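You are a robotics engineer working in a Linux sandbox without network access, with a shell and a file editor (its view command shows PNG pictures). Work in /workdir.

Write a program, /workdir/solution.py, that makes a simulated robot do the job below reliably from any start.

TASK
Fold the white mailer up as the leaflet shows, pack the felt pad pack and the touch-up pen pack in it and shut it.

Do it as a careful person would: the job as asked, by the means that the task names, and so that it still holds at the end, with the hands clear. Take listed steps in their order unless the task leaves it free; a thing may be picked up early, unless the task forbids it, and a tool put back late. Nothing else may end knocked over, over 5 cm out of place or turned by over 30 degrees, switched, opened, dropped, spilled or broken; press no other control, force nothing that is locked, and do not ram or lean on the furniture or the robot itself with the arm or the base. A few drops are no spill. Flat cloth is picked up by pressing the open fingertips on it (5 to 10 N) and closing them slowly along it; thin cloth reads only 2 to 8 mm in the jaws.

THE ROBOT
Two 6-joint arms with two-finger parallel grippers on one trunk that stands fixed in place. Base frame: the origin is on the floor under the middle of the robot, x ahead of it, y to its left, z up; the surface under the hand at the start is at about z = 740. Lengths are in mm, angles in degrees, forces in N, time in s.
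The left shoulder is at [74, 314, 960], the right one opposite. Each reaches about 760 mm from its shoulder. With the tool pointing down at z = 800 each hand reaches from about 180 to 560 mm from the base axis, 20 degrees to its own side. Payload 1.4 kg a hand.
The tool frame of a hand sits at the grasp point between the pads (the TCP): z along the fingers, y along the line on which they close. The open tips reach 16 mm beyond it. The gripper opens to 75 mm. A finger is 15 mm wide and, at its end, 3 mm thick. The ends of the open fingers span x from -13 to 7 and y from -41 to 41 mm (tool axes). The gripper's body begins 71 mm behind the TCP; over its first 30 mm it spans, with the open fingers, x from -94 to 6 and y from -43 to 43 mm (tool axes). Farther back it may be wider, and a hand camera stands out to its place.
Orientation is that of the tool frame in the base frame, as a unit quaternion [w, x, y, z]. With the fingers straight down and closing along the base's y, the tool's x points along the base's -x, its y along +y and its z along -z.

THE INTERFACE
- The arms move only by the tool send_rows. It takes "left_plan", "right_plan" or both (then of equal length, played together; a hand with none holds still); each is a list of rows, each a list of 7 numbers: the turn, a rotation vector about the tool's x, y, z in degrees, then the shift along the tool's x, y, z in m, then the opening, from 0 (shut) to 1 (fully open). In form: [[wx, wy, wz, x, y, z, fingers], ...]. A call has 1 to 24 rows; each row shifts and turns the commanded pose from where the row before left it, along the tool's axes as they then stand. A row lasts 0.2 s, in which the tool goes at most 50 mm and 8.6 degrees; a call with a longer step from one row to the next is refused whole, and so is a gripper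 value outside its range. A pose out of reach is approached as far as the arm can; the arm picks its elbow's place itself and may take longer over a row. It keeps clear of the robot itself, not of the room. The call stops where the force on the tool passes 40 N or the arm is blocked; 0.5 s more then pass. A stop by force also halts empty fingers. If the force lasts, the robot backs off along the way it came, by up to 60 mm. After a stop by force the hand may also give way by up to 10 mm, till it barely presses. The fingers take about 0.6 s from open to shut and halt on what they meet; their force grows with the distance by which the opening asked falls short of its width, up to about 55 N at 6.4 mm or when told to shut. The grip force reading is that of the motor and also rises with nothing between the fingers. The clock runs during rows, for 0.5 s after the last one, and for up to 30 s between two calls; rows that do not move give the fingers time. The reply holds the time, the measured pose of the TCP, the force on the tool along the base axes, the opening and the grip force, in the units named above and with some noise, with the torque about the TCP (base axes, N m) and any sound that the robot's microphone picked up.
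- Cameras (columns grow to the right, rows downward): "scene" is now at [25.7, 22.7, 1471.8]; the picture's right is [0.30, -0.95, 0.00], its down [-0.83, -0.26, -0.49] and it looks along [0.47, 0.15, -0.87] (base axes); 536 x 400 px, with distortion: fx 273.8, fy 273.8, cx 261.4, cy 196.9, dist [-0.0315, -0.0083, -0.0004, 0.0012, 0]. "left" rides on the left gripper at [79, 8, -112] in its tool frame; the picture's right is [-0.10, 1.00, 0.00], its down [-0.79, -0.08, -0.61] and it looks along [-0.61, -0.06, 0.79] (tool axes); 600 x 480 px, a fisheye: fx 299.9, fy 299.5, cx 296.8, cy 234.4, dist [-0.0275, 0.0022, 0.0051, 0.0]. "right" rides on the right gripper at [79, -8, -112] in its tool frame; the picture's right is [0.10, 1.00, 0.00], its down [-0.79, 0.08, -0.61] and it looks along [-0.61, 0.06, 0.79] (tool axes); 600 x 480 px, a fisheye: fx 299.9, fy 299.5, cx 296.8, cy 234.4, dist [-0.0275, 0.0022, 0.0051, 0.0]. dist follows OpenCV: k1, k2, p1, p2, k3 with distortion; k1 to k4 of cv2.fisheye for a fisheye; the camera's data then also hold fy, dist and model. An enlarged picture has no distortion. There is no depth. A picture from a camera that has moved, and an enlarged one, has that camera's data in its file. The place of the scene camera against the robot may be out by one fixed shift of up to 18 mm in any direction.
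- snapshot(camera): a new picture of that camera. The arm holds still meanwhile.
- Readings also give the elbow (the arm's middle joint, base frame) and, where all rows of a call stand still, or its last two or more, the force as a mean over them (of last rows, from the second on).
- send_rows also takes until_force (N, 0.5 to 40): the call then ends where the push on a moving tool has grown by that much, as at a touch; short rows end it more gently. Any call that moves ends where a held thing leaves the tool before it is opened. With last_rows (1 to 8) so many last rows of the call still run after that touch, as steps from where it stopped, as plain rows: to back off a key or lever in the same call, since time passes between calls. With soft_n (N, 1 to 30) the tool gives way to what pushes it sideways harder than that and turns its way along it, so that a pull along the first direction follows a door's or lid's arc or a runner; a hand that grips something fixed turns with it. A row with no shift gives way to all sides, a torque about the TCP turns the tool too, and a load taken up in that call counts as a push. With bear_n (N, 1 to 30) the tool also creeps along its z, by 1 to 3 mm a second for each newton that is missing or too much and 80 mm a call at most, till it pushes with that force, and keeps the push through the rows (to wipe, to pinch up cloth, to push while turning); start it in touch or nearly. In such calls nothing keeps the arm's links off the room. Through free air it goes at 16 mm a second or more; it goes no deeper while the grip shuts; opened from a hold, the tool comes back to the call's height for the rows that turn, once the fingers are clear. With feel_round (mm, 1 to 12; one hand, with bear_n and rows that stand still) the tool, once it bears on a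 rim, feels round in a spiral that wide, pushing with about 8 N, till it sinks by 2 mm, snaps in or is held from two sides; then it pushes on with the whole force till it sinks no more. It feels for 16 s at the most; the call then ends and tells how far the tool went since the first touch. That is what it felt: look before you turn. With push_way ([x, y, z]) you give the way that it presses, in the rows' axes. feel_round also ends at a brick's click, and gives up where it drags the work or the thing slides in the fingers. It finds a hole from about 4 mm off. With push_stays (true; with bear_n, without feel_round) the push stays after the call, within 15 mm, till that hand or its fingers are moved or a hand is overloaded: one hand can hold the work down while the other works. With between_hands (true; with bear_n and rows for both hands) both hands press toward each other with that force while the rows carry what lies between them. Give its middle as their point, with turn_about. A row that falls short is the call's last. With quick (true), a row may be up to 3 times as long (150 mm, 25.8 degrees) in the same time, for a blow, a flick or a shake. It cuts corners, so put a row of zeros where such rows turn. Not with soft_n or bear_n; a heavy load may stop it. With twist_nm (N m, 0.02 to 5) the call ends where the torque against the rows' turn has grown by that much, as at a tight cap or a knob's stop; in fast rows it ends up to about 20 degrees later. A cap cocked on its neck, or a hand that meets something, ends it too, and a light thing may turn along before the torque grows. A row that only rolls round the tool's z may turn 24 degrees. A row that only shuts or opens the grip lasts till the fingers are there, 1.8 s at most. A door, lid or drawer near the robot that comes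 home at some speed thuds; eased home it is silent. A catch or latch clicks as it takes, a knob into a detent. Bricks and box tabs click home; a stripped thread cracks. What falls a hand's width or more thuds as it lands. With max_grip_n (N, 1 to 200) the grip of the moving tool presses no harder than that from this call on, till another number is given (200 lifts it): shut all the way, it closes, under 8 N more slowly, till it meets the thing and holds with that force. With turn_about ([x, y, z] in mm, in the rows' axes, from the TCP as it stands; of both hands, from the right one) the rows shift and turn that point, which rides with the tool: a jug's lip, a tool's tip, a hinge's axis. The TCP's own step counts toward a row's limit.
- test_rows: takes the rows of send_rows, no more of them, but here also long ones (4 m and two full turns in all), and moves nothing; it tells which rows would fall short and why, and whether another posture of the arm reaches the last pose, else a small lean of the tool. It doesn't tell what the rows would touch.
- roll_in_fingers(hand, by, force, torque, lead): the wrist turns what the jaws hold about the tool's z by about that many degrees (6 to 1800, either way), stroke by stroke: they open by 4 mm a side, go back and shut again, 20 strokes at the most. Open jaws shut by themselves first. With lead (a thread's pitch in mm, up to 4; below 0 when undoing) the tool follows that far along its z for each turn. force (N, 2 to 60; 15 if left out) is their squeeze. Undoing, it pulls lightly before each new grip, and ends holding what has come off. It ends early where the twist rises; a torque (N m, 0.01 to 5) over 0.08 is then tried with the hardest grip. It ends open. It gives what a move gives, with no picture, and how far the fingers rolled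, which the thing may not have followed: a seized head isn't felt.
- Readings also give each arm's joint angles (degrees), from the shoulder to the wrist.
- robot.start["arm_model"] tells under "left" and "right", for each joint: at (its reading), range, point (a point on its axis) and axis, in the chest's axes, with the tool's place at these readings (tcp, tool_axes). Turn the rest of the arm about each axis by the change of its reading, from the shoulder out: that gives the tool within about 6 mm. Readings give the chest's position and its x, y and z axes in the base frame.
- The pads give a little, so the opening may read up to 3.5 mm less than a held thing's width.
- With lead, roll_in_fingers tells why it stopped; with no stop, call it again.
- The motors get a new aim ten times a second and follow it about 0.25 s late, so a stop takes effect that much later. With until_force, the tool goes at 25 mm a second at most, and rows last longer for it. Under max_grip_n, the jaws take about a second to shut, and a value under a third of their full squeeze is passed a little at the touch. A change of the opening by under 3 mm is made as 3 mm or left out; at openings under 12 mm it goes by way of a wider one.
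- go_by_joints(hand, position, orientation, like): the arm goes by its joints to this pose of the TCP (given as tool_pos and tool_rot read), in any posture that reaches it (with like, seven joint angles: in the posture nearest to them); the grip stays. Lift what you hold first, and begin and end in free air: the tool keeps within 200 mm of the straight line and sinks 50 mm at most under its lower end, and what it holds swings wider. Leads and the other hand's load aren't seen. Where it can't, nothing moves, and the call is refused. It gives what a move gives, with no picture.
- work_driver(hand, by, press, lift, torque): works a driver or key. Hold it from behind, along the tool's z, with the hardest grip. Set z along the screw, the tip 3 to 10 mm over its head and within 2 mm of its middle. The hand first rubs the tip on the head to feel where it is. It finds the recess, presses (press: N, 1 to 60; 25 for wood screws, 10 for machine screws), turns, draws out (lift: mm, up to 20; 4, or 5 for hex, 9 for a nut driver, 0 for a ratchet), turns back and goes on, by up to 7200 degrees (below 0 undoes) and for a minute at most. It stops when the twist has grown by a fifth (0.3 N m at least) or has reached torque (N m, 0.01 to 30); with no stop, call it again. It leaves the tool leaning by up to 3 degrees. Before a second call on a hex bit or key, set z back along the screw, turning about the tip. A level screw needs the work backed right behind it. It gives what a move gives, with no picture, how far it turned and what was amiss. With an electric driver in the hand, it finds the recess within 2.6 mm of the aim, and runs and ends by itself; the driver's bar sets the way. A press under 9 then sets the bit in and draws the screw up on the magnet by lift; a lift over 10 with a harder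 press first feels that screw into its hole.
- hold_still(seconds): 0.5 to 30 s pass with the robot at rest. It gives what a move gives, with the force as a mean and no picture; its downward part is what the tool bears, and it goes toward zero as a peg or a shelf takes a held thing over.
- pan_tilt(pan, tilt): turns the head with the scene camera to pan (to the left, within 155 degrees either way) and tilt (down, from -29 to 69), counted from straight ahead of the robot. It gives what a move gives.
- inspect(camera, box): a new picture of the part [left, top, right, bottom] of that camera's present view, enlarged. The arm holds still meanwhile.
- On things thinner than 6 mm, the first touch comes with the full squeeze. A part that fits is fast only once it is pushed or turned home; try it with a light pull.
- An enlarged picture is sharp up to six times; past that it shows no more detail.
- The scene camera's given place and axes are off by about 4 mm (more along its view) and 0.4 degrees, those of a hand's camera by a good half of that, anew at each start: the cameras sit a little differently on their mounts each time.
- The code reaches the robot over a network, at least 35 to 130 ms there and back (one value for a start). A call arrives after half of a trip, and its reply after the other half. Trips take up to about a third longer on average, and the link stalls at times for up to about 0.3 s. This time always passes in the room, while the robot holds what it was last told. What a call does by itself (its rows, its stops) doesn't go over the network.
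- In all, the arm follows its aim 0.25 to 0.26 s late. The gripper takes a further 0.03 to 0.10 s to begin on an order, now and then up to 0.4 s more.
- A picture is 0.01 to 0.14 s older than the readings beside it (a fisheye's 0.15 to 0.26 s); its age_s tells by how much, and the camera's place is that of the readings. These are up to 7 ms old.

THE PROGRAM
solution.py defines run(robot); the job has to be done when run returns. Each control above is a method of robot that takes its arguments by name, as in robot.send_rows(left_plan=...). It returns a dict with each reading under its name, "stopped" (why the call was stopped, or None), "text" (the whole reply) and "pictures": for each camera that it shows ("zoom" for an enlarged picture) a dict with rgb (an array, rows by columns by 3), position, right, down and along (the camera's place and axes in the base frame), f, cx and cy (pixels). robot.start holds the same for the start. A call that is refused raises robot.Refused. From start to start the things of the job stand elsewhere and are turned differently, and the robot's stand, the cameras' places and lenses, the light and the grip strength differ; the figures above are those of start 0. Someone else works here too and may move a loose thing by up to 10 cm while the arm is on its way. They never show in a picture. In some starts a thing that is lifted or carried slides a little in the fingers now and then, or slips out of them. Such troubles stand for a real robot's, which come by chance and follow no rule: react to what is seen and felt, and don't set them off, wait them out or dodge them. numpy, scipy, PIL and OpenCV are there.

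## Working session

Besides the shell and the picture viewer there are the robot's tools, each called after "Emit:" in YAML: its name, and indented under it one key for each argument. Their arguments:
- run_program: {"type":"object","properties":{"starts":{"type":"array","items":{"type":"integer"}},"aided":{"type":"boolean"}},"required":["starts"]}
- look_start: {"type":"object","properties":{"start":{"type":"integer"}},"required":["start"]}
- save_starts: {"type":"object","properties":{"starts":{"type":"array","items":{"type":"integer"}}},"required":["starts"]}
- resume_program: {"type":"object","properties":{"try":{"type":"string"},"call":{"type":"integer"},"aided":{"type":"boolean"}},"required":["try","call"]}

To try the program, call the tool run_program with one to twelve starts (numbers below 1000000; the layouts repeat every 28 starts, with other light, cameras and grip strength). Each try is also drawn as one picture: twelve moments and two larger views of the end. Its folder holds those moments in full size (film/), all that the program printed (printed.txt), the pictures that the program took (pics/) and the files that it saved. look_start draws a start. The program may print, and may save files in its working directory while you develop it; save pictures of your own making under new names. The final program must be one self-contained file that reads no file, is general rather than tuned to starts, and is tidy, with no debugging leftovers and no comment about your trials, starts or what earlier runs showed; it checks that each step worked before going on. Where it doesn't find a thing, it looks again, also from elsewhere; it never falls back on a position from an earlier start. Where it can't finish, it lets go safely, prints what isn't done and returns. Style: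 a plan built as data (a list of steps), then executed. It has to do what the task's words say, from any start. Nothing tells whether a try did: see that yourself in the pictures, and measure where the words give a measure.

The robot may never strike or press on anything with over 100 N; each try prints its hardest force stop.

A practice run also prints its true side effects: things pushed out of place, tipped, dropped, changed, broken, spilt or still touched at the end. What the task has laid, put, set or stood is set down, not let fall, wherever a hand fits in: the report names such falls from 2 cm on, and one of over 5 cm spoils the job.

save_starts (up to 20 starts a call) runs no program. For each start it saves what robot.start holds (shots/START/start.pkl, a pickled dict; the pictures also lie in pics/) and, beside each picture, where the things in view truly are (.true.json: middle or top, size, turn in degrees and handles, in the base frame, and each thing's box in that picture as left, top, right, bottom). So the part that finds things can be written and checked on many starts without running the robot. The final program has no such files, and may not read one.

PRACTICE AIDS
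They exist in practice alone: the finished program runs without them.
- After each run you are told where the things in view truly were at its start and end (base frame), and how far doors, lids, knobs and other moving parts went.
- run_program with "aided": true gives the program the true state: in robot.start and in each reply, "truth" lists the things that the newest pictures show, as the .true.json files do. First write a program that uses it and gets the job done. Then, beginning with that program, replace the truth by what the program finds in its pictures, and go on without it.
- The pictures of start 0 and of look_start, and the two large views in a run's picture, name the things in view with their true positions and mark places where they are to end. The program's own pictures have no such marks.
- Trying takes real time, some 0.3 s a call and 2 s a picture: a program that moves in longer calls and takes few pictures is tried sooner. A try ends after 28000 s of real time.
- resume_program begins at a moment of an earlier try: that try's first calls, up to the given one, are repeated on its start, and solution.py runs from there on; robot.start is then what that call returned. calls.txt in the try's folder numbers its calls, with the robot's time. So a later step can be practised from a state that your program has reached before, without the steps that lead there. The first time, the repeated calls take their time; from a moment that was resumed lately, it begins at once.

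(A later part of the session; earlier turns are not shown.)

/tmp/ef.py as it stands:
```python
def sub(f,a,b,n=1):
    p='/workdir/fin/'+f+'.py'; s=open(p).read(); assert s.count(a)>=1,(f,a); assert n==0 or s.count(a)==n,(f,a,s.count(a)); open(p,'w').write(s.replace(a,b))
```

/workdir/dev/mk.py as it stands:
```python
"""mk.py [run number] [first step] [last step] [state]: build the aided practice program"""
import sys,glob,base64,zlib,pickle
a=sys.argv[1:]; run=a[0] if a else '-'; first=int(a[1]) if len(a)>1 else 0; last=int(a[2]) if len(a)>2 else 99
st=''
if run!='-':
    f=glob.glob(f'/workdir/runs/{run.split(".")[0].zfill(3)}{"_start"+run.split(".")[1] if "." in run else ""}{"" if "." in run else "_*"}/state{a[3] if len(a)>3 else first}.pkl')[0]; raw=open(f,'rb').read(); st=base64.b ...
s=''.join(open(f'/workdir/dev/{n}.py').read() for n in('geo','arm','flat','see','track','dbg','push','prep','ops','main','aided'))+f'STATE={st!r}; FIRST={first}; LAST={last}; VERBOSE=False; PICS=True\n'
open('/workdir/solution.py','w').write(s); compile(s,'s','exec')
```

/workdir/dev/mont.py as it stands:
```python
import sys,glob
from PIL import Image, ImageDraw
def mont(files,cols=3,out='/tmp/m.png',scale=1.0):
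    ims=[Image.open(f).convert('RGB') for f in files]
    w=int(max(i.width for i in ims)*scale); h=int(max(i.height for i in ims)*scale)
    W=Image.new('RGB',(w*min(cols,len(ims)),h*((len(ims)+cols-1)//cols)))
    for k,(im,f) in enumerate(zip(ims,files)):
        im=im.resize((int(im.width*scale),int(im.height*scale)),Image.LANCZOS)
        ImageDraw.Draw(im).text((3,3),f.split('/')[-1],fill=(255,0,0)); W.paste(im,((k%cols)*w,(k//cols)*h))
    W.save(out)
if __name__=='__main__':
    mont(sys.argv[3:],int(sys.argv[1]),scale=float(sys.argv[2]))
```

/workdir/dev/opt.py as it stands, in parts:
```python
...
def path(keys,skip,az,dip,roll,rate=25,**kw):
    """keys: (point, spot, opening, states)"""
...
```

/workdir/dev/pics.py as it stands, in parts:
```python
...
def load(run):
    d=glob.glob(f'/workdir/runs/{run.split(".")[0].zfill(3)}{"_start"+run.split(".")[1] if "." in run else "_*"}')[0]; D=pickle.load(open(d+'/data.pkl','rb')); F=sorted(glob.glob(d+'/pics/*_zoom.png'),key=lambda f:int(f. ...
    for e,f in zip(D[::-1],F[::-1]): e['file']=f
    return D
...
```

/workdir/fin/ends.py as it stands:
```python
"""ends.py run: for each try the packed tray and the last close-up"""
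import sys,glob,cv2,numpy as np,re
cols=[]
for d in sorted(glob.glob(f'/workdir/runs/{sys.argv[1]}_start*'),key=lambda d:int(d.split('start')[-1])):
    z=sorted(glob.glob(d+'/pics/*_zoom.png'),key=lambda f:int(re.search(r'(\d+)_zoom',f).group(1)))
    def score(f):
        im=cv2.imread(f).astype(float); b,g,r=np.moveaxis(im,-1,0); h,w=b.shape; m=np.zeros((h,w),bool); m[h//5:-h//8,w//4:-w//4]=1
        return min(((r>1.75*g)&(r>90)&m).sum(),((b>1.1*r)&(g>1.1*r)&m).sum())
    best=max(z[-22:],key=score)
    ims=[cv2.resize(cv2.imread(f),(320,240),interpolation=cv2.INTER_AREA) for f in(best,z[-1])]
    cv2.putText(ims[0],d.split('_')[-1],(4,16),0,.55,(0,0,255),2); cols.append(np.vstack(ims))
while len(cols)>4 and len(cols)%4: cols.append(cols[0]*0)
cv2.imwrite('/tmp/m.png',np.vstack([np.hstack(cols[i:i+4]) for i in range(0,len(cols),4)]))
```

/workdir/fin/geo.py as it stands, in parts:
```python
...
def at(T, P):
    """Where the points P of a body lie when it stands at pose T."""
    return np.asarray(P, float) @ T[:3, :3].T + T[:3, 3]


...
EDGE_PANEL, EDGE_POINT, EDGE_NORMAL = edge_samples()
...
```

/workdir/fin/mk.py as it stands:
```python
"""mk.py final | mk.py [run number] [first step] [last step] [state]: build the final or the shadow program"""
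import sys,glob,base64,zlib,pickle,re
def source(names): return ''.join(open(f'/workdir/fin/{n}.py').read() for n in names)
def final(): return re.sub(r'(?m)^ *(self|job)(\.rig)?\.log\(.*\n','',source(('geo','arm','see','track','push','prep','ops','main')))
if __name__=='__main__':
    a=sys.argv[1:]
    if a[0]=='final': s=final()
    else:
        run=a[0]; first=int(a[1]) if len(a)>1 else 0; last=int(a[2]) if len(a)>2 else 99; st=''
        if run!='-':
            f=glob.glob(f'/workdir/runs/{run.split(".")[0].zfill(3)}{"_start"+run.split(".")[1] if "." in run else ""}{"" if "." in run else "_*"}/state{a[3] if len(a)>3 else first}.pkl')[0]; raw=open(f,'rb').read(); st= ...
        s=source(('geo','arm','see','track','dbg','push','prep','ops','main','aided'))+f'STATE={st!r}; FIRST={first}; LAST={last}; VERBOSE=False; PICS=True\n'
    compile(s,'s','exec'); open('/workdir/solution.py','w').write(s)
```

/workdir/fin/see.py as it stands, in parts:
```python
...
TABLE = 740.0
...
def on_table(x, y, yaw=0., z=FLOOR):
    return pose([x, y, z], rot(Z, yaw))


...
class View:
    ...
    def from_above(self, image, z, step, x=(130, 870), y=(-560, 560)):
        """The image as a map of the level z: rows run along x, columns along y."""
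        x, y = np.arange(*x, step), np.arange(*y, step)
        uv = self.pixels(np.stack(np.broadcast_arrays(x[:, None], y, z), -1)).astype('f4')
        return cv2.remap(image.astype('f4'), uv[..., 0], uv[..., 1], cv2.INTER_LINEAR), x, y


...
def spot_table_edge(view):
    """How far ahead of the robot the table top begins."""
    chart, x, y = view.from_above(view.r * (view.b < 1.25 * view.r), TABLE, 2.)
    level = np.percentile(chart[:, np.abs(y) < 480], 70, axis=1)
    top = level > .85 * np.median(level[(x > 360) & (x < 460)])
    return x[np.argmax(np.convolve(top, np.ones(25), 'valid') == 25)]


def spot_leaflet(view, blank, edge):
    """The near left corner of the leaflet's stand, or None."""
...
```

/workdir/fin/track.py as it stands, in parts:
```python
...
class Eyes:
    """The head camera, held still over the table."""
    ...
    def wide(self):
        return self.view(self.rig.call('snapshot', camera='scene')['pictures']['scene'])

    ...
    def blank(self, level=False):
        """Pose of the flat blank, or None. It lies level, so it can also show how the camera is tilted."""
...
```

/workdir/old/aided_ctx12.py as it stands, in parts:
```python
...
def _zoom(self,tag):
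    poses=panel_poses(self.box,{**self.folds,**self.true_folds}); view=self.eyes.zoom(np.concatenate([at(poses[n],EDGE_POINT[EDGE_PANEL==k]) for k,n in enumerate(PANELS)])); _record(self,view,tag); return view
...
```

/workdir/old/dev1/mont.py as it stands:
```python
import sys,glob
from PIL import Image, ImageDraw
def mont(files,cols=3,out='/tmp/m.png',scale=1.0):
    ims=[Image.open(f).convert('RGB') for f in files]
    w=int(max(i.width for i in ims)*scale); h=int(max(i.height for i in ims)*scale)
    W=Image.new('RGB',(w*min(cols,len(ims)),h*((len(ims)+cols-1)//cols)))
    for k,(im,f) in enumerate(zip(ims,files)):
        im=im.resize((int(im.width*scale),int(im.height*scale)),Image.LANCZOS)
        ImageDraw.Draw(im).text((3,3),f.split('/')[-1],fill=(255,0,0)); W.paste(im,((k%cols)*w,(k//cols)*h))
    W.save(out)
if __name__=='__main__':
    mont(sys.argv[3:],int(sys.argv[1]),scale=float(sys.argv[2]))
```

```bash
cd /workdir
cat dev/pics.py; ls runs/108_start21/pics | grep png | tail -32 | tr '\n' ' '; echo; grep -v send_rows runs/108_start21/calls.txt | tail -32 | tr '\n' ';'
```

```text
"""pics.py run call [call..] [s:scale]: montage of recorded zooms"""
import sys,glob,pickle
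from mont import mont
def load(run):
    d=glob.glob(f'/workdir/runs/{run.split(".")[0].zfill(3)}{"_start"+run.split(".")[1] if "." in run else "_*"}')[0]; D=pickle.load(open(d+'/data.pkl','rb')); F=sorted(glob.glob(d+'/pics/*_zoom.png'),key=lambda f:int(f.split('/')[-1].split('_')[0]))
    for e,f in zip(D[::-1],F[::-1]): e['file']=f
    return D
if __name__=='__main__':
    D=load(sys.argv[1]); a=[v for v in sys.argv[2:] if ':' not in v]; s=float(([v[2:] for v in sys.argv if v[:2]=='s:']+[.7])[0])
    if not a: print([(e['call'],e['tag'][:6]) for e in D])
    else: mont([min(D,key=lambda e:abs(e['call']-int(c)))['file'] for c in a],3,scale=s)
159_zoom.png 162_right.png 166_zoom.png 191_zoom.png 197_zoom.png 208_zoom.png 215_zoom.png 227_zoom.png 234_zoom.png 247_zoom.png 256_zoom.png 263_zoom.png 273_zoom.png 283_zoom.png 289_zoom.png 299_zoom.png 309_zoom.png 320_zoom.png 328_zoom.png 331_zoom.png 347_zoom.png 367_zoom.png 389_zoom.png 410_zoom.png 414_zoom.png 437_zoom.png 459_zoom.png 462_zoom.png 465_zoom.png 468_zoom.png 493_zoom.png 499_zoom.png 
227 522.2 s hold_still;232 529.9 s inspect;236 553.0 s hold_still;241 563.4 s inspect;247 582.9 s inspect;251 601.6 s hold_still;256 609.2 s inspect;260 630.8 s hold_still;265 641.0 s inspect;272 667.8 s hold_still;275 674.0 s inspect;279 694.5 s hold_still;282 700.8 s inspect;285 712.1 s inspect;300 748.0 s inspect;319 793.4 s inspect;339 843.5 s go_by_joints;340 843.5 s inspect;360 894.5 s inspect;363 908.3 s inspect;384 958.5 s go_by_joints;385 958.6 s inspect;401 1001.0 s go_by_joints;405 1011.9 s go_by_joints;406 1012.0 s inspect;409 1027.7 s inspect;412 1042.0 s inspect;415 1055.1 s inspect;438 1109.7 s go_by_joints;439 1109.7 s inspect;443 1125.0 s go_by_joints;444 1125.1 s inspect;
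```

View /workdir/runs/108_start18/film.png

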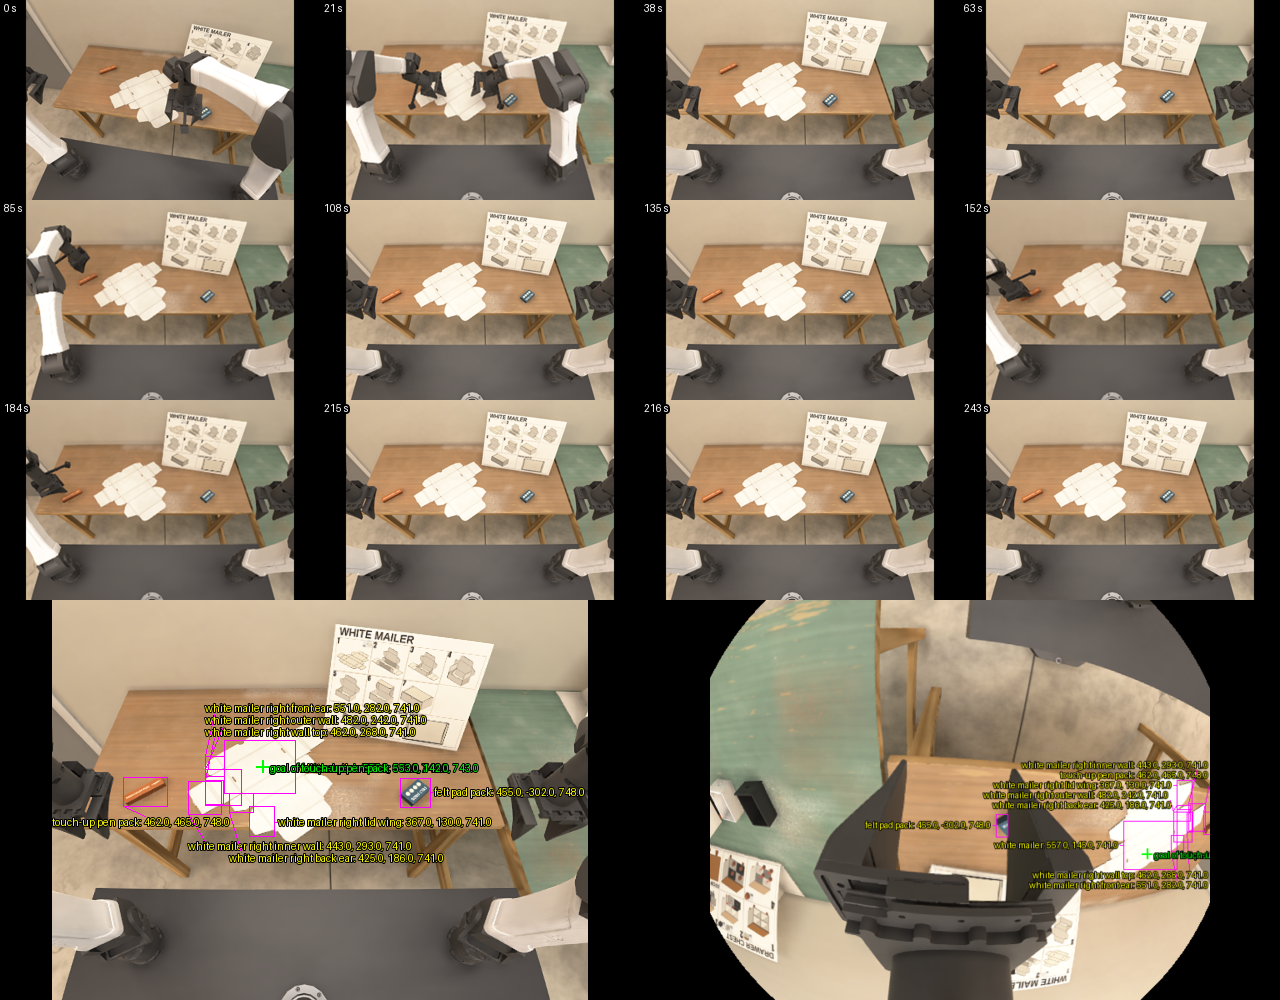

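```bash
cd /workdir/fin; cat > surv.py <<'E'
"""surv.py: the survey, offline, from the first head pictures of tries"""
import sys,glob,json,mk,numpy as np,cv2
exec(mk.final())
def pic(f):
    j=json.load(open(f[:-3]+'json')); j=j.get('camera',j) if isinstance(j.get('camera'),dict) else j; j['rgb']=cv2.imread(f)[...,::-1].copy(); return j
if __name__=='__main__':
  for d in sorted(sum([glob.glob(f'/workdir/runs/{r}_start*') for r in sys.argv[1:]],[])):
    F=sorted(glob.glob(d+'/pics/*'+'.png')); S=[f for f in F if 'scene' in f and '000_' not in f]; Zs=[f for f in F if 'zoom' in f]
    class R:
        def call(s,c,**k):
            if c=='snapshot': return {'pictures':{'scene':pic(S[1])}}
            if c=='inspect': return {'pictures':{'zoom':pic(Zs[0])}}
    e=Eyes(R(),0,60); B=e.blank(True); v=e.wide(); edge=spot_table_edge(v); L=spot_leaflet(v,B,edge)
    print(d[-11:],'edge',edge,'leaflet',L,'place',np.median([edge+128,434,L[0]-100]),max(20,L[1]+168))
E
OMP_NUM_THREADS=1 python surv.py 107 108; cd ../dev; python -c "
from mont import mont
mont([f'/workdir/runs/108_start21/pics/{n}_zoom.png' for n in (331,347,367,389,410,437,459,468,499)],3,scale=.7)"
```

```text
107_start14 edge 286.0 leaflet [ 571.   -152.51] place 434.0 20
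107_start15 edge 240.0 leaflet [ 571. -188.] place 434.0 20
107_start16 edge 200.0 leaflet [ 538. -170.] place 434.0 20
107_start17 edge 252.0 leaflet [ 595. -212.] place 434.0 20
108_start18 edge 358.0 leaflet [654.82 -47.33] place 486.0 120.6700000000003
108_start19 edge 246.0 leaflet [ 598. -152.] place 434.0 20
108_start20 edge 308.0 leaflet [ 640. -131.] place 436.0 37.0
108_start21 edge 304.0 leaflet [ 634. -140.] place 434.0 28.0
108_start22 edge 196.0 leaflet [ 523. -209.] place 423.0 20
108_start23 edge 310.0 leaflet [ 655. -149.] place 438.0 20
```

View /tmp/m.png

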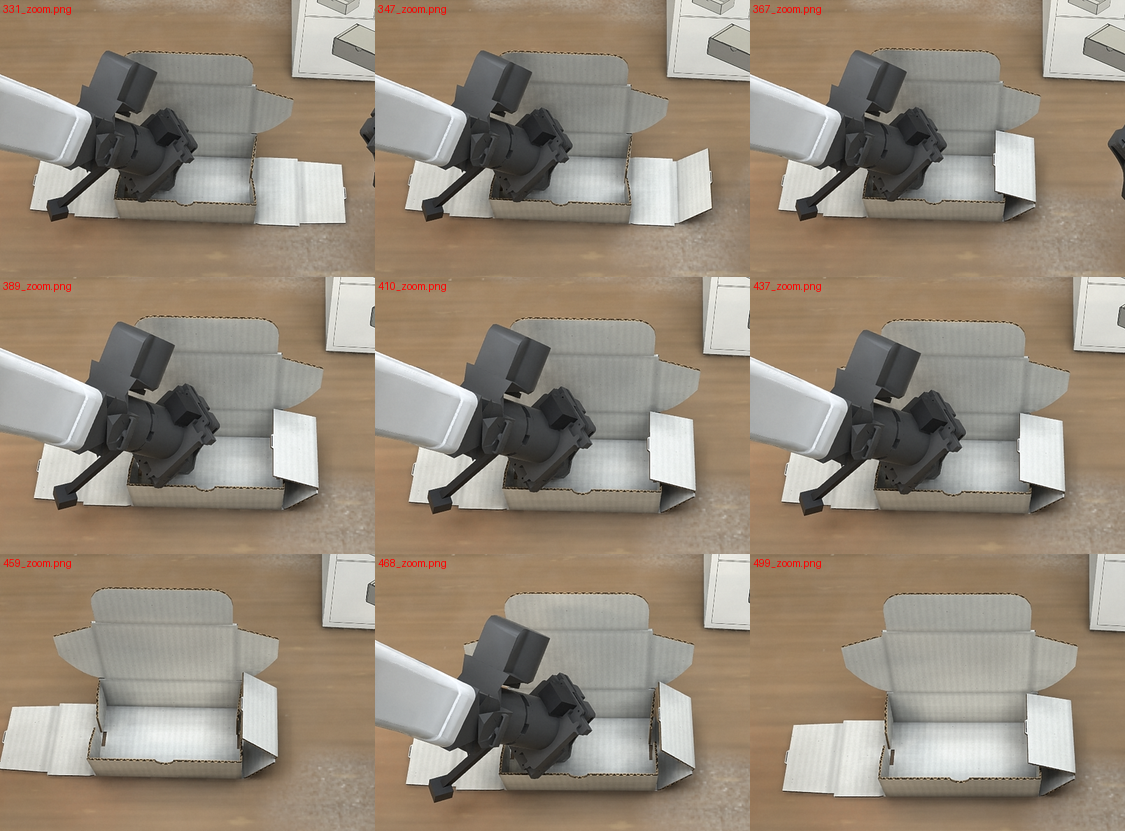

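```bash
cd /workdir/dev; (OMP_NUM_THREADS=1 timeout 550 python dry.py 5 27 486 121 0 f:169,-168 o:leaflet l:10 > /tmp/a.txt 2>&1 &  OMP_NUM_THREADS=1 timeout 550 python dry.py 5 27 484 90 0 f:171,-137 o:leaflet l:10 > /tmp/b.txt 2>&1; wait); grep -v '^[0-9]* [a-z_]* (' /tmp/a.txt | cut -c1-120 | head -50; echo ----;  grep -v '^[0-9]* [a-z_]* (' /tmp/b.txt | cut -c1-120 | head -50
```

```text
   STRAIN o162 rJ3 9
   STRAIN o167 rJ4 2
   STRAIN o197 lJ3 3
   STRAIN o199 lJ4 3
   STRAIN o205 lJ4 3
   STRAIN o206 lJ5 3
   STRAIN o197 lJ3 3
   STRAIN o199 lJ4 3
   STRAIN o205 lJ4 2
   STRAIN o215 lJ4 3
   o215 rows 766-773:  lJ4 margin 2
   o216 rows 774-783:  lJ4 margin 4
   STRAIN o217 lJ4 6
   o217 rows 784-793:  lJ4 margin 2
   STRAIN o215 rJ4 2
   STRAIN o217 rJ4 10
   o513 rows 2539-2546:  lJ4 margin 3
----
   STRAIN o162 rJ4 5
   STRAIN o206 lJ5 2
   o215 rows 764-771:  lJ4 margin 2
   o216 rows 772-781:  lJ4 margin 5
   STRAIN o217 lJ4 5
   o217 rows 782-791:  lJ4 margin 2
   STRAIN o217 rJ4 8
```

```bash
cd /workdir/fin; cat > /tmp/t.py <<'E'
import sys; sys.path.insert(0,'/workdir/fin')
from surv import *
seen={}
for d in sorted(glob.glob('/workdir/runs/*_start*')):
    s=int(d.split('start')[-1])
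    F=sorted(glob.glob(d+'/pics/*.png')); S=[f for f in F if 'scene' in f and '000_' not in f]
    if len(S)>2 and int(S[0].split('/')[-1][:3])<8 and int(d.split('/')[-1][:3])>60: seen[s%28]=S[1],[f for f in F if 'zoom' in f][0]
for s,(f,z) in sorted(seen.items()):
    class R:
        def call(s,c,**k):
            if c=='snapshot': return {'pictures':{'scene':pic(f)}}
            if c=='inspect': return {'pictures':{'zoom':pic(z)}}
    e=Eyes(R(),0,60); B=e.blank(True); v=e.wide(); edge=spot_table_edge(v); L=spot_leaflet(v,B,edge)
    ch,x,y=v.from_above((np.abs(v.g/(v.r+.01)-1)<.1)&(np.abs(v.b/(v.r+.01)-1)<.25)&(v.r>.7),TABLE,4.,(edge+150,edge+300),(-900,900)); m=ch.mean(0)>.3
    i=np.argmin(np.abs(y-420)); j=i
    while j<len(y)-1 and m[j:j+6].any(): j+=1
    print(s,'edge',edge,'leaflet',L.round(),'dx',round(L[0]-np.median([edge+128,434,L[0]-100])),'left end',y[j],'rel',round(y[j]-L[1]))
E
OMP_NUM_THREADS=1 python /tmp/t.py
```

```text
0 edge 310.0 leaflet [ 643. -119.] dx 205 left end 636.0 rel 755
1 edge 298.0 leaflet [ 628. -188.] dx 194 left end 580.0 rel 768
2 edge 246.0 leaflet [ 589. -134.] dx 155 left end 588.0 rel 722
3 edge 250.0 leaflet [ 535. -251.] dx 101 left end 504.0 rel 755
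4 edge 198.0 leaflet [ 532. -170.] dx 100 left end 544.0 rel 714
5 edge 302.0 leaflet [ 586. -191.] dx 152 left end 572.0 rel 763
6 edge 304.0 leaflet [ 640. -149.] dx 206 left end 592.0 rel 741
7 edge 290.0 leaflet [ 649. -101.] dx 215 left end 664.0 rel 765
8 edge 260.0 leaflet [ 543. -209.] dx 109 left end 552.0 rel 761
9 edge 260.0 leaflet [ 598. -134.] dx 164 left end 536.0 rel 670
10 edge 198.0 leaflet [ 544. -107.] dx 110 left end 576.0 rel 683
11 edge 256.0 leaflet [ 610. -101.] dx 176 left end 616.0 rel 717
12 edge 246.0 leaflet [ 487. -182.] dx 100 left end 556.0 rel 738
13 edge 256.0 leaflet [589. -74.] dx 155 left end 552.0 rel 626
14 edge 286.0 leaflet [ 571. -153.] dx 137 left end 600.0 rel 753
15 edge 240.0 leaflet [ 571. -188.] dx 137 left end 564.0 rel 752
16 edge 200.0 leaflet [ 538. -170.] dx 104 left end 560.0 rel 730
17 edge 252.0 leaflet [ 595. -212.] dx 161 left end 556.0 rel 768
18 edge 358.0 leaflet [655. -47.] dx 169 left end 676.0 rel 723
19 edge 246.0 leaflet [ 598. -152.] dx 164 left end 580.0 rel 732
20 edge 308.0 leaflet [ 640. -131.] dx 204 left end 552.0 rel 683
21 edge 304.0 leaflet [ 634. -140.] dx 200 left end 612.0 rel 752
22 edge 196.0 leaflet [ 523. -209.] dx 100 left end 548.0 rel 757
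23 edge 310.0 leaflet [ 655. -149.] dx 217 left end 580.0 rel 729
```

```bash
cd /workdir/fin; cat > /tmp/e4.py <<'E'
import sys; sys.path.insert(0,'/tmp')
from ef import sub
sub('prep','''        self.place = on_table(np.median([self.edge + 128, 434, near - 100]), max(20, left + 168))
''','''        x = np.median([self.edge + 128, 434, near - 100])
        self.place = on_table(x, max(20, left + np.interp(near - x, [100, 170], [168, 152])))
''')
sub('prep',"> 335 and x.mean() < 500","> 335 and x.mean() < self.place[0, 3] + 66")
sub('prep','''        beyond = max(arm.side * self.place[1, 3] + 405, (at(self.box, EDGE_POINT)[:, 1] * arm.side).max() + 65)
        spot = np.array([self.place[0, 3] - 20, arm.side * min(beyond, 485), 0])
''','''        past_blank = min((at(self.box, EDGE_POINT)[:, 1] * arm.side).max() + 65, 485)
        spot = np.array([self.place[0, 3] - 20, arm.side * max(arm.side * self.place[1, 3] + 405, past_blank), 0])
''')
E
python /tmp/e4.py; python mk.py - 0
```

```text
(no output)
```

Emit:
run_program:
  starts: [21,18]
  aided: true

```text
start 21: the program ran to its end; ended at 1147 s after 505 calls; force stops 0; side effects: none; picture: runs/109_start21/film.png
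truly, at the start (base frame, mm): white mailer middle [483.0, 26.0, 741.0], turned -57.0 degrees; felt pad pack middle [442.0, -244.0, 748.0], turned -95.0 degrees; white mailer inside top [486.0, 28.0, 743.0], turned -57.0 degrees; touch-up pen pack middle [494.0, 345.0, 748.0], turned -14.0 degrees; white mailer front wall middle [416.0, -18.0, 741.0], turned to 0.0 degrees (shut 90.0, open 0.0); white mailer right front ear middle [479.0, -111.0, 741.0], turned to -0.0 degrees (shut 90.0, open 0.0); white mailer left front ear middle [355.0, 77.0, 741.0], turned to -0.0 degrees (shut 90.0, open 0.0); white mailer left inner wall middle [381.0, 182.0, 741.0], turned to -0.0 degrees (shut 90.0, open 0.0); white mailer left wall top middle [398.0, 155.0, 741.0], turned to -0.0 degrees (shut 90.0, open 0.0); white mailer left outer wall middle [416.0, 128.0, 741.0], turned to -0.0 degrees (shut 90.0, open 0.0); white mailer right outer wall middle [550.0, -77.0, 741.0], turned to -0.0 degrees (shut 90.0, open 0.0); white mailer left back ear middle [488.0, 163.0, 741.0], turned to 0.0 degrees (shut 90.0, open 0.0); white mailer right wall top middle [568.0, -104.0, 741.0], turned to -0.0 degrees (shut 90.0, open 0.0); white mailer right inner wall middle [585.0, -130.0, 741.0], turned to -0.0 degrees (shut 90.0, open 0.0); white mailer back wall middle [551.0, 70.0, 741.0], turned to -0.0 degrees (shut 90.0, open 0.0); white mailer left lid wing middle [560.0, 200.0, 741.0], turned to 0.0 degrees (shut 90.0, open 0.0)
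truly, at the end (base frame, mm): white mailer middle [444.0, 15.0, 741.0], turned -90.0 degrees; touch-up pen pack middle [430.0, 14.0, 751.0], turned -92.0 degrees; white mailer left wall top middle [445.0, 105.0, 800.0], turned to 81.3 degrees (shut 90.0, open 0.0); white mailer right wall top middle [444.0, -75.0, 800.0], turned to 82.1 degrees (shut 90.0, open 0.0); white mailer left front ear middle [415.0, 105.0, 769.0], turned to 89.4 degrees (shut 90.0, open 0.0); white mailer left outer wall middle [445.0, 109.0, 771.0], turned to 89.6 degrees (shut 90.0, open 0.0); white mailer left inner wall middle [445.0, 102.0, 772.0], turned to 97.9 degrees (shut 90.0, open 0.0); white mailer right front ear middle [415.0, -75.0, 769.0], turned to 89.5 degrees (shut 90.0, open 0.0); white mailer left lid wing middle [446.0, 95.0, 776.0], turned to 96.9 degrees (shut 90.0, open 0.0); white mailer right outer wall middle [444.0, -78.0, 771.0], turned to 89.6 degrees (shut 90.0, open 0.0); white mailer right inner wall middle [444.0, -71.0, 772.0], turned to 97.1 degrees (shut 90.0, open 0.0); white mailer right lid wing middle [445.0, -65.0, 776.0], turned to 95.7 degrees (shut 90.0, open 0.0); white mailer lid middle [445.0, 15.0, 797.0], turned to 91.4 degrees (shut 90.0, open 0.0); white mailer front wall middle [393.0, 15.0, 770.0], turned to 89.3 degrees (shut 90.0, open 0.0); white mailer tuck flap middle [396.0, 15.0, 769.0], turned to 88.1 degrees (shut 90.0, open 0.0); white mailer back wall middle [495.0, 15.0, 771.0], turned to 91.2 degrees (shut 90.0, open 0.0)
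truly, parts that move: white mailer front wall turns from 90 (shut) to 0 (open) degrees: 0 at the start, 0 to 145.8 on the way, 89.3 at the end; white mailer right front ear turns from 90 (shut) to 0 (open) degrees: -0 at the start, -26.5 to 172 on the way, 89.5 at the end; white mailer left front ear turns from 90 (shut) to 0 (open) degrees: -0 at the start, -26.5 to 169.9 on the way, 89.4 at the end; white mailer left inner wall turns from 90 (shut) to 0 (open) degrees: -0 at the start, -0.1 to 111 on the way, 97.9 at the end; white mailer left wall top turns from 90 (shut) to 0 (open) degrees: -0 at the start, -0 to 98.7 on the way, 81.3 at the end; white mailer left outer wall turns from 90 (shut) to 0 (open) degrees: -0 at the start, -0 to 90.4 on the way, 89.6 at the end; white mailer right outer wall turns from 90 (shut) to 0 (open) degrees: -0 at the start, -1 to 90.6 on the way, 89.6 at the end; white mailer left back ear turns from 90 (shut) to 0 (open) degrees: 0 at the start, -27.6 to 172 on the way, 89.4 at the end
end call 505 looks off: 2 back=91 front=89 lid=91 rfe=90 rbe=89 lbe=89 ro=90 rw=96 lw=97 tuck=94 rt=82 lo=90 ri=97 li=98 lfe=89 lt=81

start 18: the program ran to its end; ended at 1744 s after 967 calls; force stops 6, the hardest at 47 N; side effects: none; picture: runs/109_start18/film.png
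truly, at the start (base frame, mm): white mailer middle [557.0, 145.0, 741.0], turned 127.0 degrees; felt pad pack middle [430.0, -202.0, 748.0], turned 133.0 degrees; white mailer inside top [553.0, 142.0, 743.0], turned 127.0 degrees; touch-up pen pack middle [663.0, 418.0, 748.0], turned -54.0 degrees; white mailer tuck flap middle [370.0, 2.0, 741.0], turned to -0.0 degrees (shut 90.0, open 0.0); white mailer lid middle [430.0, 48.0, 741.0], turned to -0.0 degrees (shut 90.0, open 0.0); white mailer right lid wing middle [367.0, 130.0, 741.0], turned to 0.0 degrees (shut 90.0, open 0.0); white mailer left lid wing middle [492.0, -34.0, 741.0], turned to 0.0 degrees (shut 90.0, open 0.0); white mailer back wall middle [493.0, 96.0, 741.0], turned to -0.0 degrees (shut 90.0, open 0.0); white mailer right back ear middle [425.0, 186.0, 741.0], turned to 0.0 degrees (shut 90.0, open 0.0); white mailer left back ear middle [562.0, 8.0, 741.0], turned to 0.0 degrees (shut 90.0, open 0.0); white mailer right inner wall middle [443.0, 293.0, 741.0], turned to -0.0 degrees (shut 90.0, open 0.0); white mailer right wall top middle [462.0, 268.0, 741.0], turned to -0.0 degrees (shut 90.0, open 0.0); white mailer right outer wall middle [482.0, 242.0, 741.0], turned to -0.0 degrees (shut 90.0, open 0.0); white mailer left outer wall middle [631.0, 48.0, 741.0], turned to -0.0 degrees (shut 90.0, open 0.0); white mailer left wall top middle [651.0, 22.0, 741.0], turned to -0.0 degrees (shut 90.0, open 0.0)
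truly, at the end (base frame, mm): white mailer middle [492.0, 116.0, 741.0], turned -96.0 degrees; felt pad pack middle [468.0, -300.0, 748.0], turned 131.0 degrees; white mailer inside top [496.0, 116.0, 743.0], turned -96.0 degrees; touch-up pen pack middle [414.0, 457.0, 748.0], turned -68.0 degrees; white mailer left inner wall middle [512.0, 301.0, 742.0], turned to 0.0 degrees (shut 90.0, open 0.0); white mailer left lid wing middle [551.0, 213.0, 849.0], turned to -0.0 degrees (shut 90.0, open 0.0); white mailer left wall top middle [509.0, 270.0, 742.0], turned to 0.0 degrees (shut 90.0, open 0.0); white mailer right wall top middle [478.0, -12.0, 792.0], turned to 7.1 degrees (shut 90.0, open 0.0); white mailer left front ear middle [468.0, 209.0, 773.0], turned to 90.7 degrees (shut 90.0, open 0.0); white mailer right inner wall middle [481.0, 8.0, 812.0], turned to 81.2 degrees (shut 90.0, open 0.0); white mailer left outer wall middle [505.0, 238.0, 742.0], turned to 0.0 degrees (shut 90.0, open 0.0); white mailer right lid wing middle [529.0, 8.0, 849.0], turned to 0.2 degrees (shut 90.0, open 0.0); white mailer left back ear middle [533.0, 202.0, 771.0], turned to 90.6 degrees (shut 90.0, open 0.0); white mailer right outer wall middle [480.0, 6.0, 765.0], turned to 54.1 degrees (shut 90.0, open 0.0); white mailer right front ear middle [448.0, 30.0, 773.0], turned to 89.6 degrees (shut 90.0, open 0.0); white mailer right back ear middle [514.0, 24.0, 771.0], turned to 93.0 degrees (shut 90.0, open 0.0)
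truly, parts that move: white mailer tuck flap turns from 90 (shut) to 0 (open) degrees: -0 at the start, -0.5 to 0.9 on the way, -0.4 at the end; white mailer lid turns from 90 (shut) to 0 (open) degrees: -0 at the start, -0 to 37.7 on the way, 13.6 at the end; white mailer right lid wing turns from 90 (shut) to 0 (open) degrees: 0 at the start, 0 to 0.3 on the way, 0.2 at the end; white mailer left lid wing turns from 90 (shut) to 0 (open) degrees: 0 at the start, -12.7 to 7.7 on the way, -0 at the end; white mailer back wall turns from 90 (shut) to 0 (open) degrees: -0 at the start, -0 to 147 on the way, 85.7 at the end; white mailer right back ear turns from 90 (shut) to 0 (open) degrees: 0 at the start, -25.9 to 172 on the way, 93 at the end; white mailer left back ear turns from 90 (shut) to 0 (open) degrees: 0 at the start, -25.9 to 172 on the way, 90.6 at the end; white mailer right inner wall turns from 90 (shut) to 0 (open) degrees: -0 at the start, -0 to 141.3 on the way, 81.2 at the end
slide the mailer between the hands: the mailer does not follow the fingers
again 4
fold the back wall up: stopped in row 4 (left hand): the force on the tool passed its limit at 40 N (the readings are from after the stop); the commanded pose is now the measured one
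again 9
lift the right flap: stopped in row 3 (left hand): the arm was blocked; the commanded pose is now the measured one
again 18
lift the right flap: stopped in row 4 (left hand): the arm was blocked (forearm on something outside); the commanded pose is now the measured one
again 18
again 19
roll the right flap over: stopped in row 6 (right hand): the force on the tool passed its limit at 47 N (the readings are from after the stop); the commanded pose is now the measured one
again 19
roll the right flap over: stopped in row 7 (right hand): the force on the tool passed its limit at 43 N (the readings are from after the stop); the commanded pose is now the measured one
again 19
roll the right flap over: stopped in row 8 (left hand): the force on the tool passed its limit at 40 N (the readings are from after the stop); the commanded pose is now the measured one
again 19
roll the right flap over: stopped in row 2 (left hand): the force on the tool passed its limit at 40 N (the readings are from after the stop); the commanded pose is now the measured one
again 19
roll the right flap over: stopped in row 4 (right hand): the force on the tool passed its limit at 40 N (the readings are from after the stop); the commanded pose is now the measured one
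NOT DONE 19 roll the right flap over
end call 967 looks off: 7 back=86 front=83 lid=10 rfe=90 rbe=93 ro=54 lbe=91 rt=7 ri=81 lfe=91
```

```bash
cd /workdir; grep -v "sight\|seen\|still\|gripped\|down:" runs/109_start18/log.txt | cut -c1-170 | awk '/slide the mailer/{p=1} p' | awk '/calibrate the arms there/{exit} {print}' | cut -c1-100 | paste - - | head -50
```

```text
== slide the mailer between the hands try 0 (4) call 67	  blank [562.3 162.1] -142.4
  89 stroke 14 of 14: @521,162,741 y243 | l[  56 -242   -1]w0 r[ 64 143  -2]w0	  blank [526.9 178.9] -116.9
  102 stroke 5 of 5: @531,187,742 y245 | l[-102 -144    0]w0 r[230  47   1]w0	  blank [537.3 203.5] -114.7
  121 stroke 11 of 11: @494,124,742 y260 | l[ -20 -103    0]w0 r[274 137  -1]w0	  blank [500.4 141.1] -99.5
  135 stroke 5 of 5: @498,105,742 y270 | l[-81 -86   0]w0 r[261 -35  -1]w0	  blank [504.5 122.1] -90.0
  146 stroke 3 of 3: @499,91,742 y269 | l[-98  34   0]w0 r[243 -85  -1]w0	  blank [505.  107.3] -91.0
  156 stroke 2 of 2: @496,96,742 y270 | l[ 141 -124    0]w0 r[191 108  -1]w0	  blank [502.  113.5] -90.1
  173 stroke 8 of 8: @498,45,742 y260 | l[-48  96   0]w0 r[ 261 -118   -1]w0	  blank [504.4  61.6] -100.3
  184 stroke 3 of 3: @499,56,741 y261 | l[218 -74   0]w0 r[249  45   1]w0	  blank [505.7  73.4] -99.0
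  196 stroke 4 of 4: @507,34,742 y262 | l[-94  79  -1]w0 r[253 -67  -1]w0	  blank [513.6  51.2] -98.3
  214 stroke 10 of 10: @538,94,741 y254 | l[-167 -107   -1]w0 r[187 -64   1]w0	  blank [543.6 111.6] -106.2
  231 stroke 8 of 8: @551,147,742 y255 | l[ 146 -107    0]w0 r[140 107   0]w0	  blank [557.5 164.4] -105.1
  253 stroke 14 of 14: @567,179,741 y264 | l[ 98 -75  -1]w0 r[145 122   2]w0	  blank [572.9 195.8] -96.0
  273 stroke 12 of 12: @569,259,742 y-86 | l[ 113 -108   -1]w0 r[171  77  -1]w0	  blank [575.  275.8] -86.1
  301 stroke 16 of 16: @594,187,742 y-47 | l[ 162 -165    0]w0 r[263   9  -1]w0	  blank [599.2 204.1] -47.3
  317 stroke 8 of 8: @625,168,742 y-31 | l[  44 -181   -1]w0 r[ 129 -186   -1]w0	  blank [630.2 185.7] -30.5
  331 stroke 5 of 5: @604,167,742 y-35 | l[-82 137  -1]w0 r[  18 -205    0]w0	  blank [608.5 183.4] -35.2
  343 stroke 3 of 3: @612,171,742 y-34 | l[-102  -65   -1]w0 r[  90 -125    1]w0	  blank [617.4 187.8] -33.4
  354 stroke 3 of 3: @604,161,742 y-31 | l[-85 126  -1]w0 r[  63 -198    1]w0	  blank [609.  178.6] -30.5
  366 stroke 4 of 4: @614,175,742 y-29 | l[-107  -15   -1]w0 r[  88 -115    2]w0	  blank [619.9 192.7] -28.5
  376 stroke 2 of 2: @612,178,742 y-31 | l[-112   37   -1]w0 r[  41 -187    0]w0	  blank [617.2 194.9] -30.9
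  386 stroke 2 of 2: @618,181,742 | l[ -73 -136   -1]w0 r[  80 -132    0]w0	  blank [623.8 198.3] -31.3
  396 stroke 2 of 2: @622,177,742 y-30 | l[-102  -79   -1]w0 r[ -39 -190    0]w0	  blank [628.4 194. ] -29.4
  412 stroke 8 of 8: @582,176,742 y-38 | l[-88 132  -1]w0 r[ -14 -215    1]w0	  blank [586.6 192.7] -38.1
  424 stroke 4 of 4: @574,162,742 y-31 | l[-91 116  -1]w0 r[ 167 -121   -1]w0	  425 trouble the mailer does not follow the fingers: @574,162,741 | l[-87 120  55]w0 r[ 165 -122   
== slide the mailer between the hands try 1 (4) call 427	  blank [580.  178.8] -30.5
  439 stroke 5 of 5: @589,183,742 y-27 | l[-103  -55   -1]w0 r[  91 -106    0]w0	  blank [594.7 200.5] -27.0
  456 stroke 9 of 9: @542,181,742 y-37 | l[-88 130  -1]w0 r[ -25 -220    1]w0	  blank [547.1 197.9] -37.4
  477 stroke 14 of 16: @479,113,742 y-19 | l[-120   20   -1]w0 r[ 106 -255   -1]w0	  blank [484.8 129.7] -18.7
  491 stroke 5 of 5: @483,114,742 y-12 | l[-88 135  -1]w0 r[177 -86   2]w0	  blank [489.5 130.7] -12.3
  502 stroke 3 of 3: @486,104,742 y-8 | l[-37 205   0]w0 r[ 162 -121    2]w0	  blank [492.8 119.7] -7.6
  515 stroke 5 of 5: @491,128,742 y-5 | l[-57 211  -1]w0 r[  85 -109    0]w0	  blank [497.2 145.4] -5.3
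  529 stroke 6 of 6: @481,92,742 y-3 | l[-36 178   1]w0 r[  56 -223    0]w0	  blank [487.2 109.2] -3.2
  540 stroke 2 of 2: @483,86,742 y-1 | l[-77 131  -1]w0 r[ -41 -193    0]w0	  blank [489.5 103.5] -1.1
```

```bash
cd /workdir; awk '/raise the front wall/{p=1} p' runs/109_start18/log.txt | cut -c1-190 | head -135
```

```text
== raise the front wall try 0 (6) call 569
  sight right True [-0.3 -0.8 -0.7] [-0.2 -0.  -0. ]
  574 held:  | l[ 99 -15  -3]w0
  575 look [489.2 103.7] -1.3 q0.80 
  577 pushed tip [-28.8 -52.2   6.4] F[-9. -1.  7.]:  | r[-66 -46   5]w75
  581 edge tip [-28.7 -50.6  16.7] F[-6. -1. -2.]: back=3 @483,86,744 t3 | r[-66 -45  15]w75
  583 V: back=22 front=6 @487,86,763 t23 | r[-52 -46  75]w75
  585 off: back=5 @483,86,746 t5 | r[-81 -39  31]w75
  586 in:  | r[-80 -49  21]w56
  589 pinch: back=53 @504,86,784 t54 | r[-27 -50 118]w3
  591 V: back=74 front=16 @521,85,791 t74 | r[ 36 -45 143]w3
  598 up: back=33 front=103 lid=5 @488,89,742 y-2 t0 | r[-36 -45  40]w3
  600 held: @487,88,741 y-1 | l[18 47 -1]w0
  601 look [493.5 105.2] -1.6 q0.88 front=105 back=39 OFF [-0.2 -0.7 -0. ] back=33
  606 look [494. 105.] -1.3 q0.90 front=58 back=37 OFF [ 0.3 -1.   0.3] back=33 back=33
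== fold the front wall up try 0 (7) call 606
  610 front: front=142 lfe=-16 rfe=-16 @488,88,741 | r[  7 -54  31]w41
  611 front: front=145 lfe=-23 rfe=-23 | r[  9 -55  30]w40
  616 look [493.3 104.8] -1.3 q0.91 front=85 back=38 lfe=-10 rfe=-10 OFF [-0.8 -0.7  0. ] back=33
== raise the back wall try 0 (8) call 616
  618 held: front=86 lfe=-10 rfe=-10 | r[-16 -77  -3]w0
  622 look [493.4 105.2] -1.4 q0.93 front=86 back=38 lfe=-10 lbe=2 rfe=-9 OFF [-0.4 -0.3 -0. ] back=33 back=33
  624 under:  | l[171  97  24]w0
  627 back: back=98 lw=7 lid=16 @494,85,741 y-5 | l[ 46  67 104]w0
  628 back: lid=15 | l[ 46  67 104]w0
  633 look [499.5 102.8] -4.8 q0.91 front=86 back=57 lfe=-9 lbe=-5 rfe=-6 rbe=-23 OFF [-0.6  0.7  0.2] rbe=-1
== fold the back wall up try 0 (9) call 633
  638 held: back=53 @494,84,742 | r[ -10 -166   -2]w70
  639 look [499.7 101.9] -4.8 q0.92 front=86 back=56 lfe=-10 lbe=-2 rfe=-10 rbe=-8 lw=6 lid=2
  641 under: lid=8 | l[153  91  56]w0
    642 {} stopped in row 4 (left hand): the force on the tool passed its limit at 40 N (the readings are from after the stop); the commanded pose is now the measured one
  643 trouble stopped in row 4 (left hand): the force on the tool passed its limit at 40 N (the readings are from after the stop); the commanded pose is now the measured one: back=54 @493,82
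  652 look [499.1  99.6] -5.4 q0.92 front=86 back=54 lfe=-9 lbe=-2 rfe=-9 rbe=-5 lw=9 lid=6
== fold the back wall up try 1 (9) call 652
  654 held: back=53 | r[  -8 -167   -2]w70
  655 look [499.1  99.7] -5.4 q0.92 front=86 back=54 lfe=-10 rfe=-10 rbe=-5 lw=9 lid=6
  657 under:  | l[152  94  56]w0
  660 back: back=140 lbe=-7 rbe=-7 @493,82,741 | l[16 64 38]w0
  662 back: back=147 lbe=-26 lw=6 rbe=-26 | l[11 65 32]w0
  667 look [498.5  99.5] -5.4 q0.91 front=85 back=88 lfe=-10 lbe=-12 rfe=-9 rbe=-14 lw=6 lid=8
== bend the left wing back try 0 (10) call 667
  671 spread: lbe=-12 lw=-13 lid=18 rbe=-12 @495,82,742 y-6 | l[ 71 115 125]w2
  676 look [501.2  99.8] -6.0 q0.91 front=84 back=88 lfe=-10 lbe=-12 rfe=-9 rbe=-13 lid=5
== fold the left front ear in try 0 (12) call 676
  681 held: back=88 front=84 lid=5 @495,83,741 | r[-12 -27  -5]w0
  682 look [500.6 100.3] -6.2 q0.89 front=85 back=87 lfe=-11 lbe=-11 rfe=-7 rbe=-13 lid=6
  684 drawn: back=87 lid=6 @491,84,741 | r[ -4 -26  -4]w0
  685 look [496.8 101.5] -6.4 q0.91 front=85 back=87 lfe=-11 lbe=-12 rfe=-7 rbe=-13 lid=6
  687 at:  | l[-78 117  16]w0
  689 ear: front=76 lfe=172 | l[-43  54  15]w0
  691 off: lfe=96 | l[-26 114  15]w0
  695 look [496.5 101.5] -6.4 q0.91 front=77 back=87 lfe=98 lbe=-12 rfe=-8 rbe=-13 lid=6
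== fold the left back ear in try 0 (13) call 695
  697 at: back=88 | l[ 84 125  14]w0
  699 ear: back=75 lbe=172 | l[47 52 17]w0
  701 off: lbe=96 | l[ 26 113  17]w0
  705 look [496.8 101.5] -6.3 q0.93 front=76 back=75 lbe=96 rfe=-8 rbe=-13 rw=-2 lid=5
== fold the right front ear in try 0 (14) call 705
  710 held:  | l[-10  23  -2]w0
  711 look [497.  100.8] -6.1 q0.92 front=76 back=75 rfe=-10 rbe=-13 lid=6
  713 at:  | r[ -79 -116   17]w0
  715 ear: front=75 rfe=172 | r[-47 -54  16]w0
  717 off: rfe=96 | r[ -29 -114   15]w0
  721 look [497.2 100.7] -6.1 q0.93 front=75 back=75 rfe=96 rbe=-13 lid=6
== fold the right back ear in try 0 (15) call 721
  723 at: rbe=-16 | r[  88 -125   14]w0
  725 ear: back=68 rbe=172 | r[ 50 -53  20]w0
  727 off: rbe=96 | r[  28 -114   16]w0
  731 look [497.3 100.8] -6.1 q0.92 front=75 back=69 rbe=97 lid=5
== square the front wall try 0 (16) call 731
  737 pinched: back=69 lfe=91 @491,80,742 y-5 | l[-32  87  39]w2
  739 pressed: front=93 @491,80,741 | l[-20  87  28]w2
  743 look [497.4  97.5] -5.4 q0.91 front=87 back=69 lid=5
== square the back wall try 0 (17) call 743
  746 pinched: front=87 lbe=91 @490,76,741 y-6 | l[37 86 41]w2
  748 pressed: back=93 lbe=90 | l[18 86 27]w2
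  752 look [496.6  93.5] -6.1 q0.90 front=87 back=88 lid=6
== lift the right flap try 0 (18) call 752
    754 {'the left forearm leant on something, up to 11 N': ''} stopped in row 3 (left hand): the arm was blocked; the commanded pose is now the measured one
  755 trouble stopped in row 3 (left hand): the arm was blocked; the commanded pose is now the measured one: back=88 lbe=91 | l[ 1 19 23]w0
  764 look [496.3  93.5] -6.2 q0.90 front=87 back=88 lid=7 rt=-2
== lift the right flap try 1 (18) call 764
    766 {'the left forearm leant on something, up to 12 N': ''} stopped in row 4 (left hand): the arm was blocked (forearm on something outside); the commanded pose is now the measured one
  767 trouble stopped in row 4 (left hand): the arm was blocked (forearm on something outside); the commanded pose is now the measured one: back=87 lid=7 | l[-1 19 21]w0
  772 look [496.3  93.4] -6.2 q0.90 front=87 back=87 lid=7
== lift the right flap try 2 (18) call 772
    774 {'the left forearm leant on something, up to 11 N': ''} None
  774 held: back=62 lid=38 @491,76,741 | l[-1 28 -2]w0
  775 look [496.2  92. ] -6.2 q0.87 front=87 back=89 rw=-21 lid=8 rt=-4 ri=4 OFF [-0.9 -1.1 -0. ] back=62 lid=38
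    776 {'the left forearm leant on something, up to 7 N': ''} None
  777 drawn: back=70 front=86 lid=17 @480,80,741 | l[-7 23 -1]w0
  778 look [486.1  97.2] -5.9 q0.91 front=87 back=75 rw=-5 lid=10 ro=2 OFF [-0.6 -0.7  0.1] back=70
  783 touch tip [ -32.8 -209.1   -3.6] F[-2. -5. 17.]: @480,81,741 | r[ -28 -177   15]w74
  788 edge tip [ -29.9 -207.2   10.3] F[-1. -6. -1.]: ri=3 ro=2 rt=3 | r[ -25 -175   29]w75
  790 lifted tip [ -31.8 -157.    57.4] F[-4. -3.  6.]: ri=51 rt=35 | r[ -27 -125   77]w75
  793 look [486.   98.1] -6.0 q0.92 front=87 back=73 rw=-3 lid=12 rt=29 ri=11
== roll the right flap over try 0 (19) call 793
  795 under: ri=27 rt=19 | r[  -8 -162    4]w0
  796 26: ri=25 ro=23 | r[  -4 -150   27]w0
  798 up: ri=24 ro=85 rt=17 @482,87,741 y-5 | r[ -2 -94  57]w0
  800 open: ri=27 ro=90 rt=20 | r[ -3 -80  68]w48
  802 over: ri=53 ro=91 rt=41 | r[ -3 -76  56]w51
  804 down: rbe=89 rfe=93 ri=97 ro=89 rt=53 | r[ -1 -76  30]w27
  805 pinch: back=69 rfe=91 ri=112 ro=90 rt=49 | r[ -1 -79  29]w19
  806 rock: ri=113 rt=47 | r[  0 -81  33]w18
  807 pull: ri=115 rt=48 | r[  0 -80  33]w17
  808 rock: ri=114 rt=45 | r[  0 -81  36]w18
  809 pull: rt=47 | r[ -1 -81  38]w16
  810 rock: ri=113 ro=89 rt=42 | r[  0 -81  39]w18
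  811 pull: ri=114 ro=90 rt=46 | r[  0 -81  40]w15
  812 rock: back=68 rt=41 | r[  0 -82  41]w17
  813 pull: rt=46 | r[  1 -81  41]w15
  814 push: rt=47 | r[ -6 -85  29]w15
  815 push: ri=115 rt=49 | r[ -7 -87  26]w14
  816 push: rfe=90 ri=117 rt=53 | r[ -8 -87  20]w12
  817 push: rbe=90 ri=123 rt=54 | r[ -9 -88  12]w9
  824 look [487.7 103.4] -4.9 q0.88 front=87 back=72 rw=-4 lid=12 ro=55 ri=101
== roll the right flap over try 1 (19) call 824
  826 under: back=69 rbe=85 rfe=91 ri=72 ro=52 rt=29 | r[  -6 -162    6]w0
  827 26:  | r[  -3 -146   34]w0
  829 up: rbe=88 ro=87 | r[ -2 -96  51]w0
  831 open: rbe=92 rfe=95 ro=84 | r[ -4 -82  65]w48
  833 over: rbe=97 ri=80 ro=75 rt=32 | r[ -6 -81  52]w51
  835 down: back=78 front=85 rbe=138 rfe=143 ri=96 ro=93 rt=15 | r[ -7 -70  40]w42
  836 pinch: rfe=144 ri=95 rt=16 | r[ -5 -71  42]w42
  837 rock: back=77 rbe=136 rfe=143 ri=98 rt=13 | r[ -2 -75  44]w37
  838 pull: ri=96 rt=14 | r[ -2 -74  47]w36
  839 rock: rbe=134 ri=98 rt=12 | r[ -1 -77  47]w30
  840 pull: rbe=135 ri=96 rt=15 | r[  1 -78  51]w28
  841 rock: rbe=133 ri=98 rt=12 | r[  2 -79  49]w24
  842 pull: rbe=134 rfe=144 ri=93 rt=18 | r[  5 -80  54]w21
  843 rock: rbe=133 rfe=143 ri=96 rt=15 @484,90,741 y-3 | r[ 10 -77  54]w17
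  844 pull: back=78 rbe=135 rfe=144 ri=90 ro=94 rt=20 @485,90,741 | r[ 13 -79  57]w15
    845 {} stopped in row 6 (right hand): the force on the tool passed its limit at 47 N (the readings are from after the stop); the commanded pose is now the measured one
  846 trouble stopped in row 6 (right hand): the force on the tool passed its limit at 47 N (the readings are from after the stop); the commanded pose is now the measured one: rbe=134 ro=93 
```

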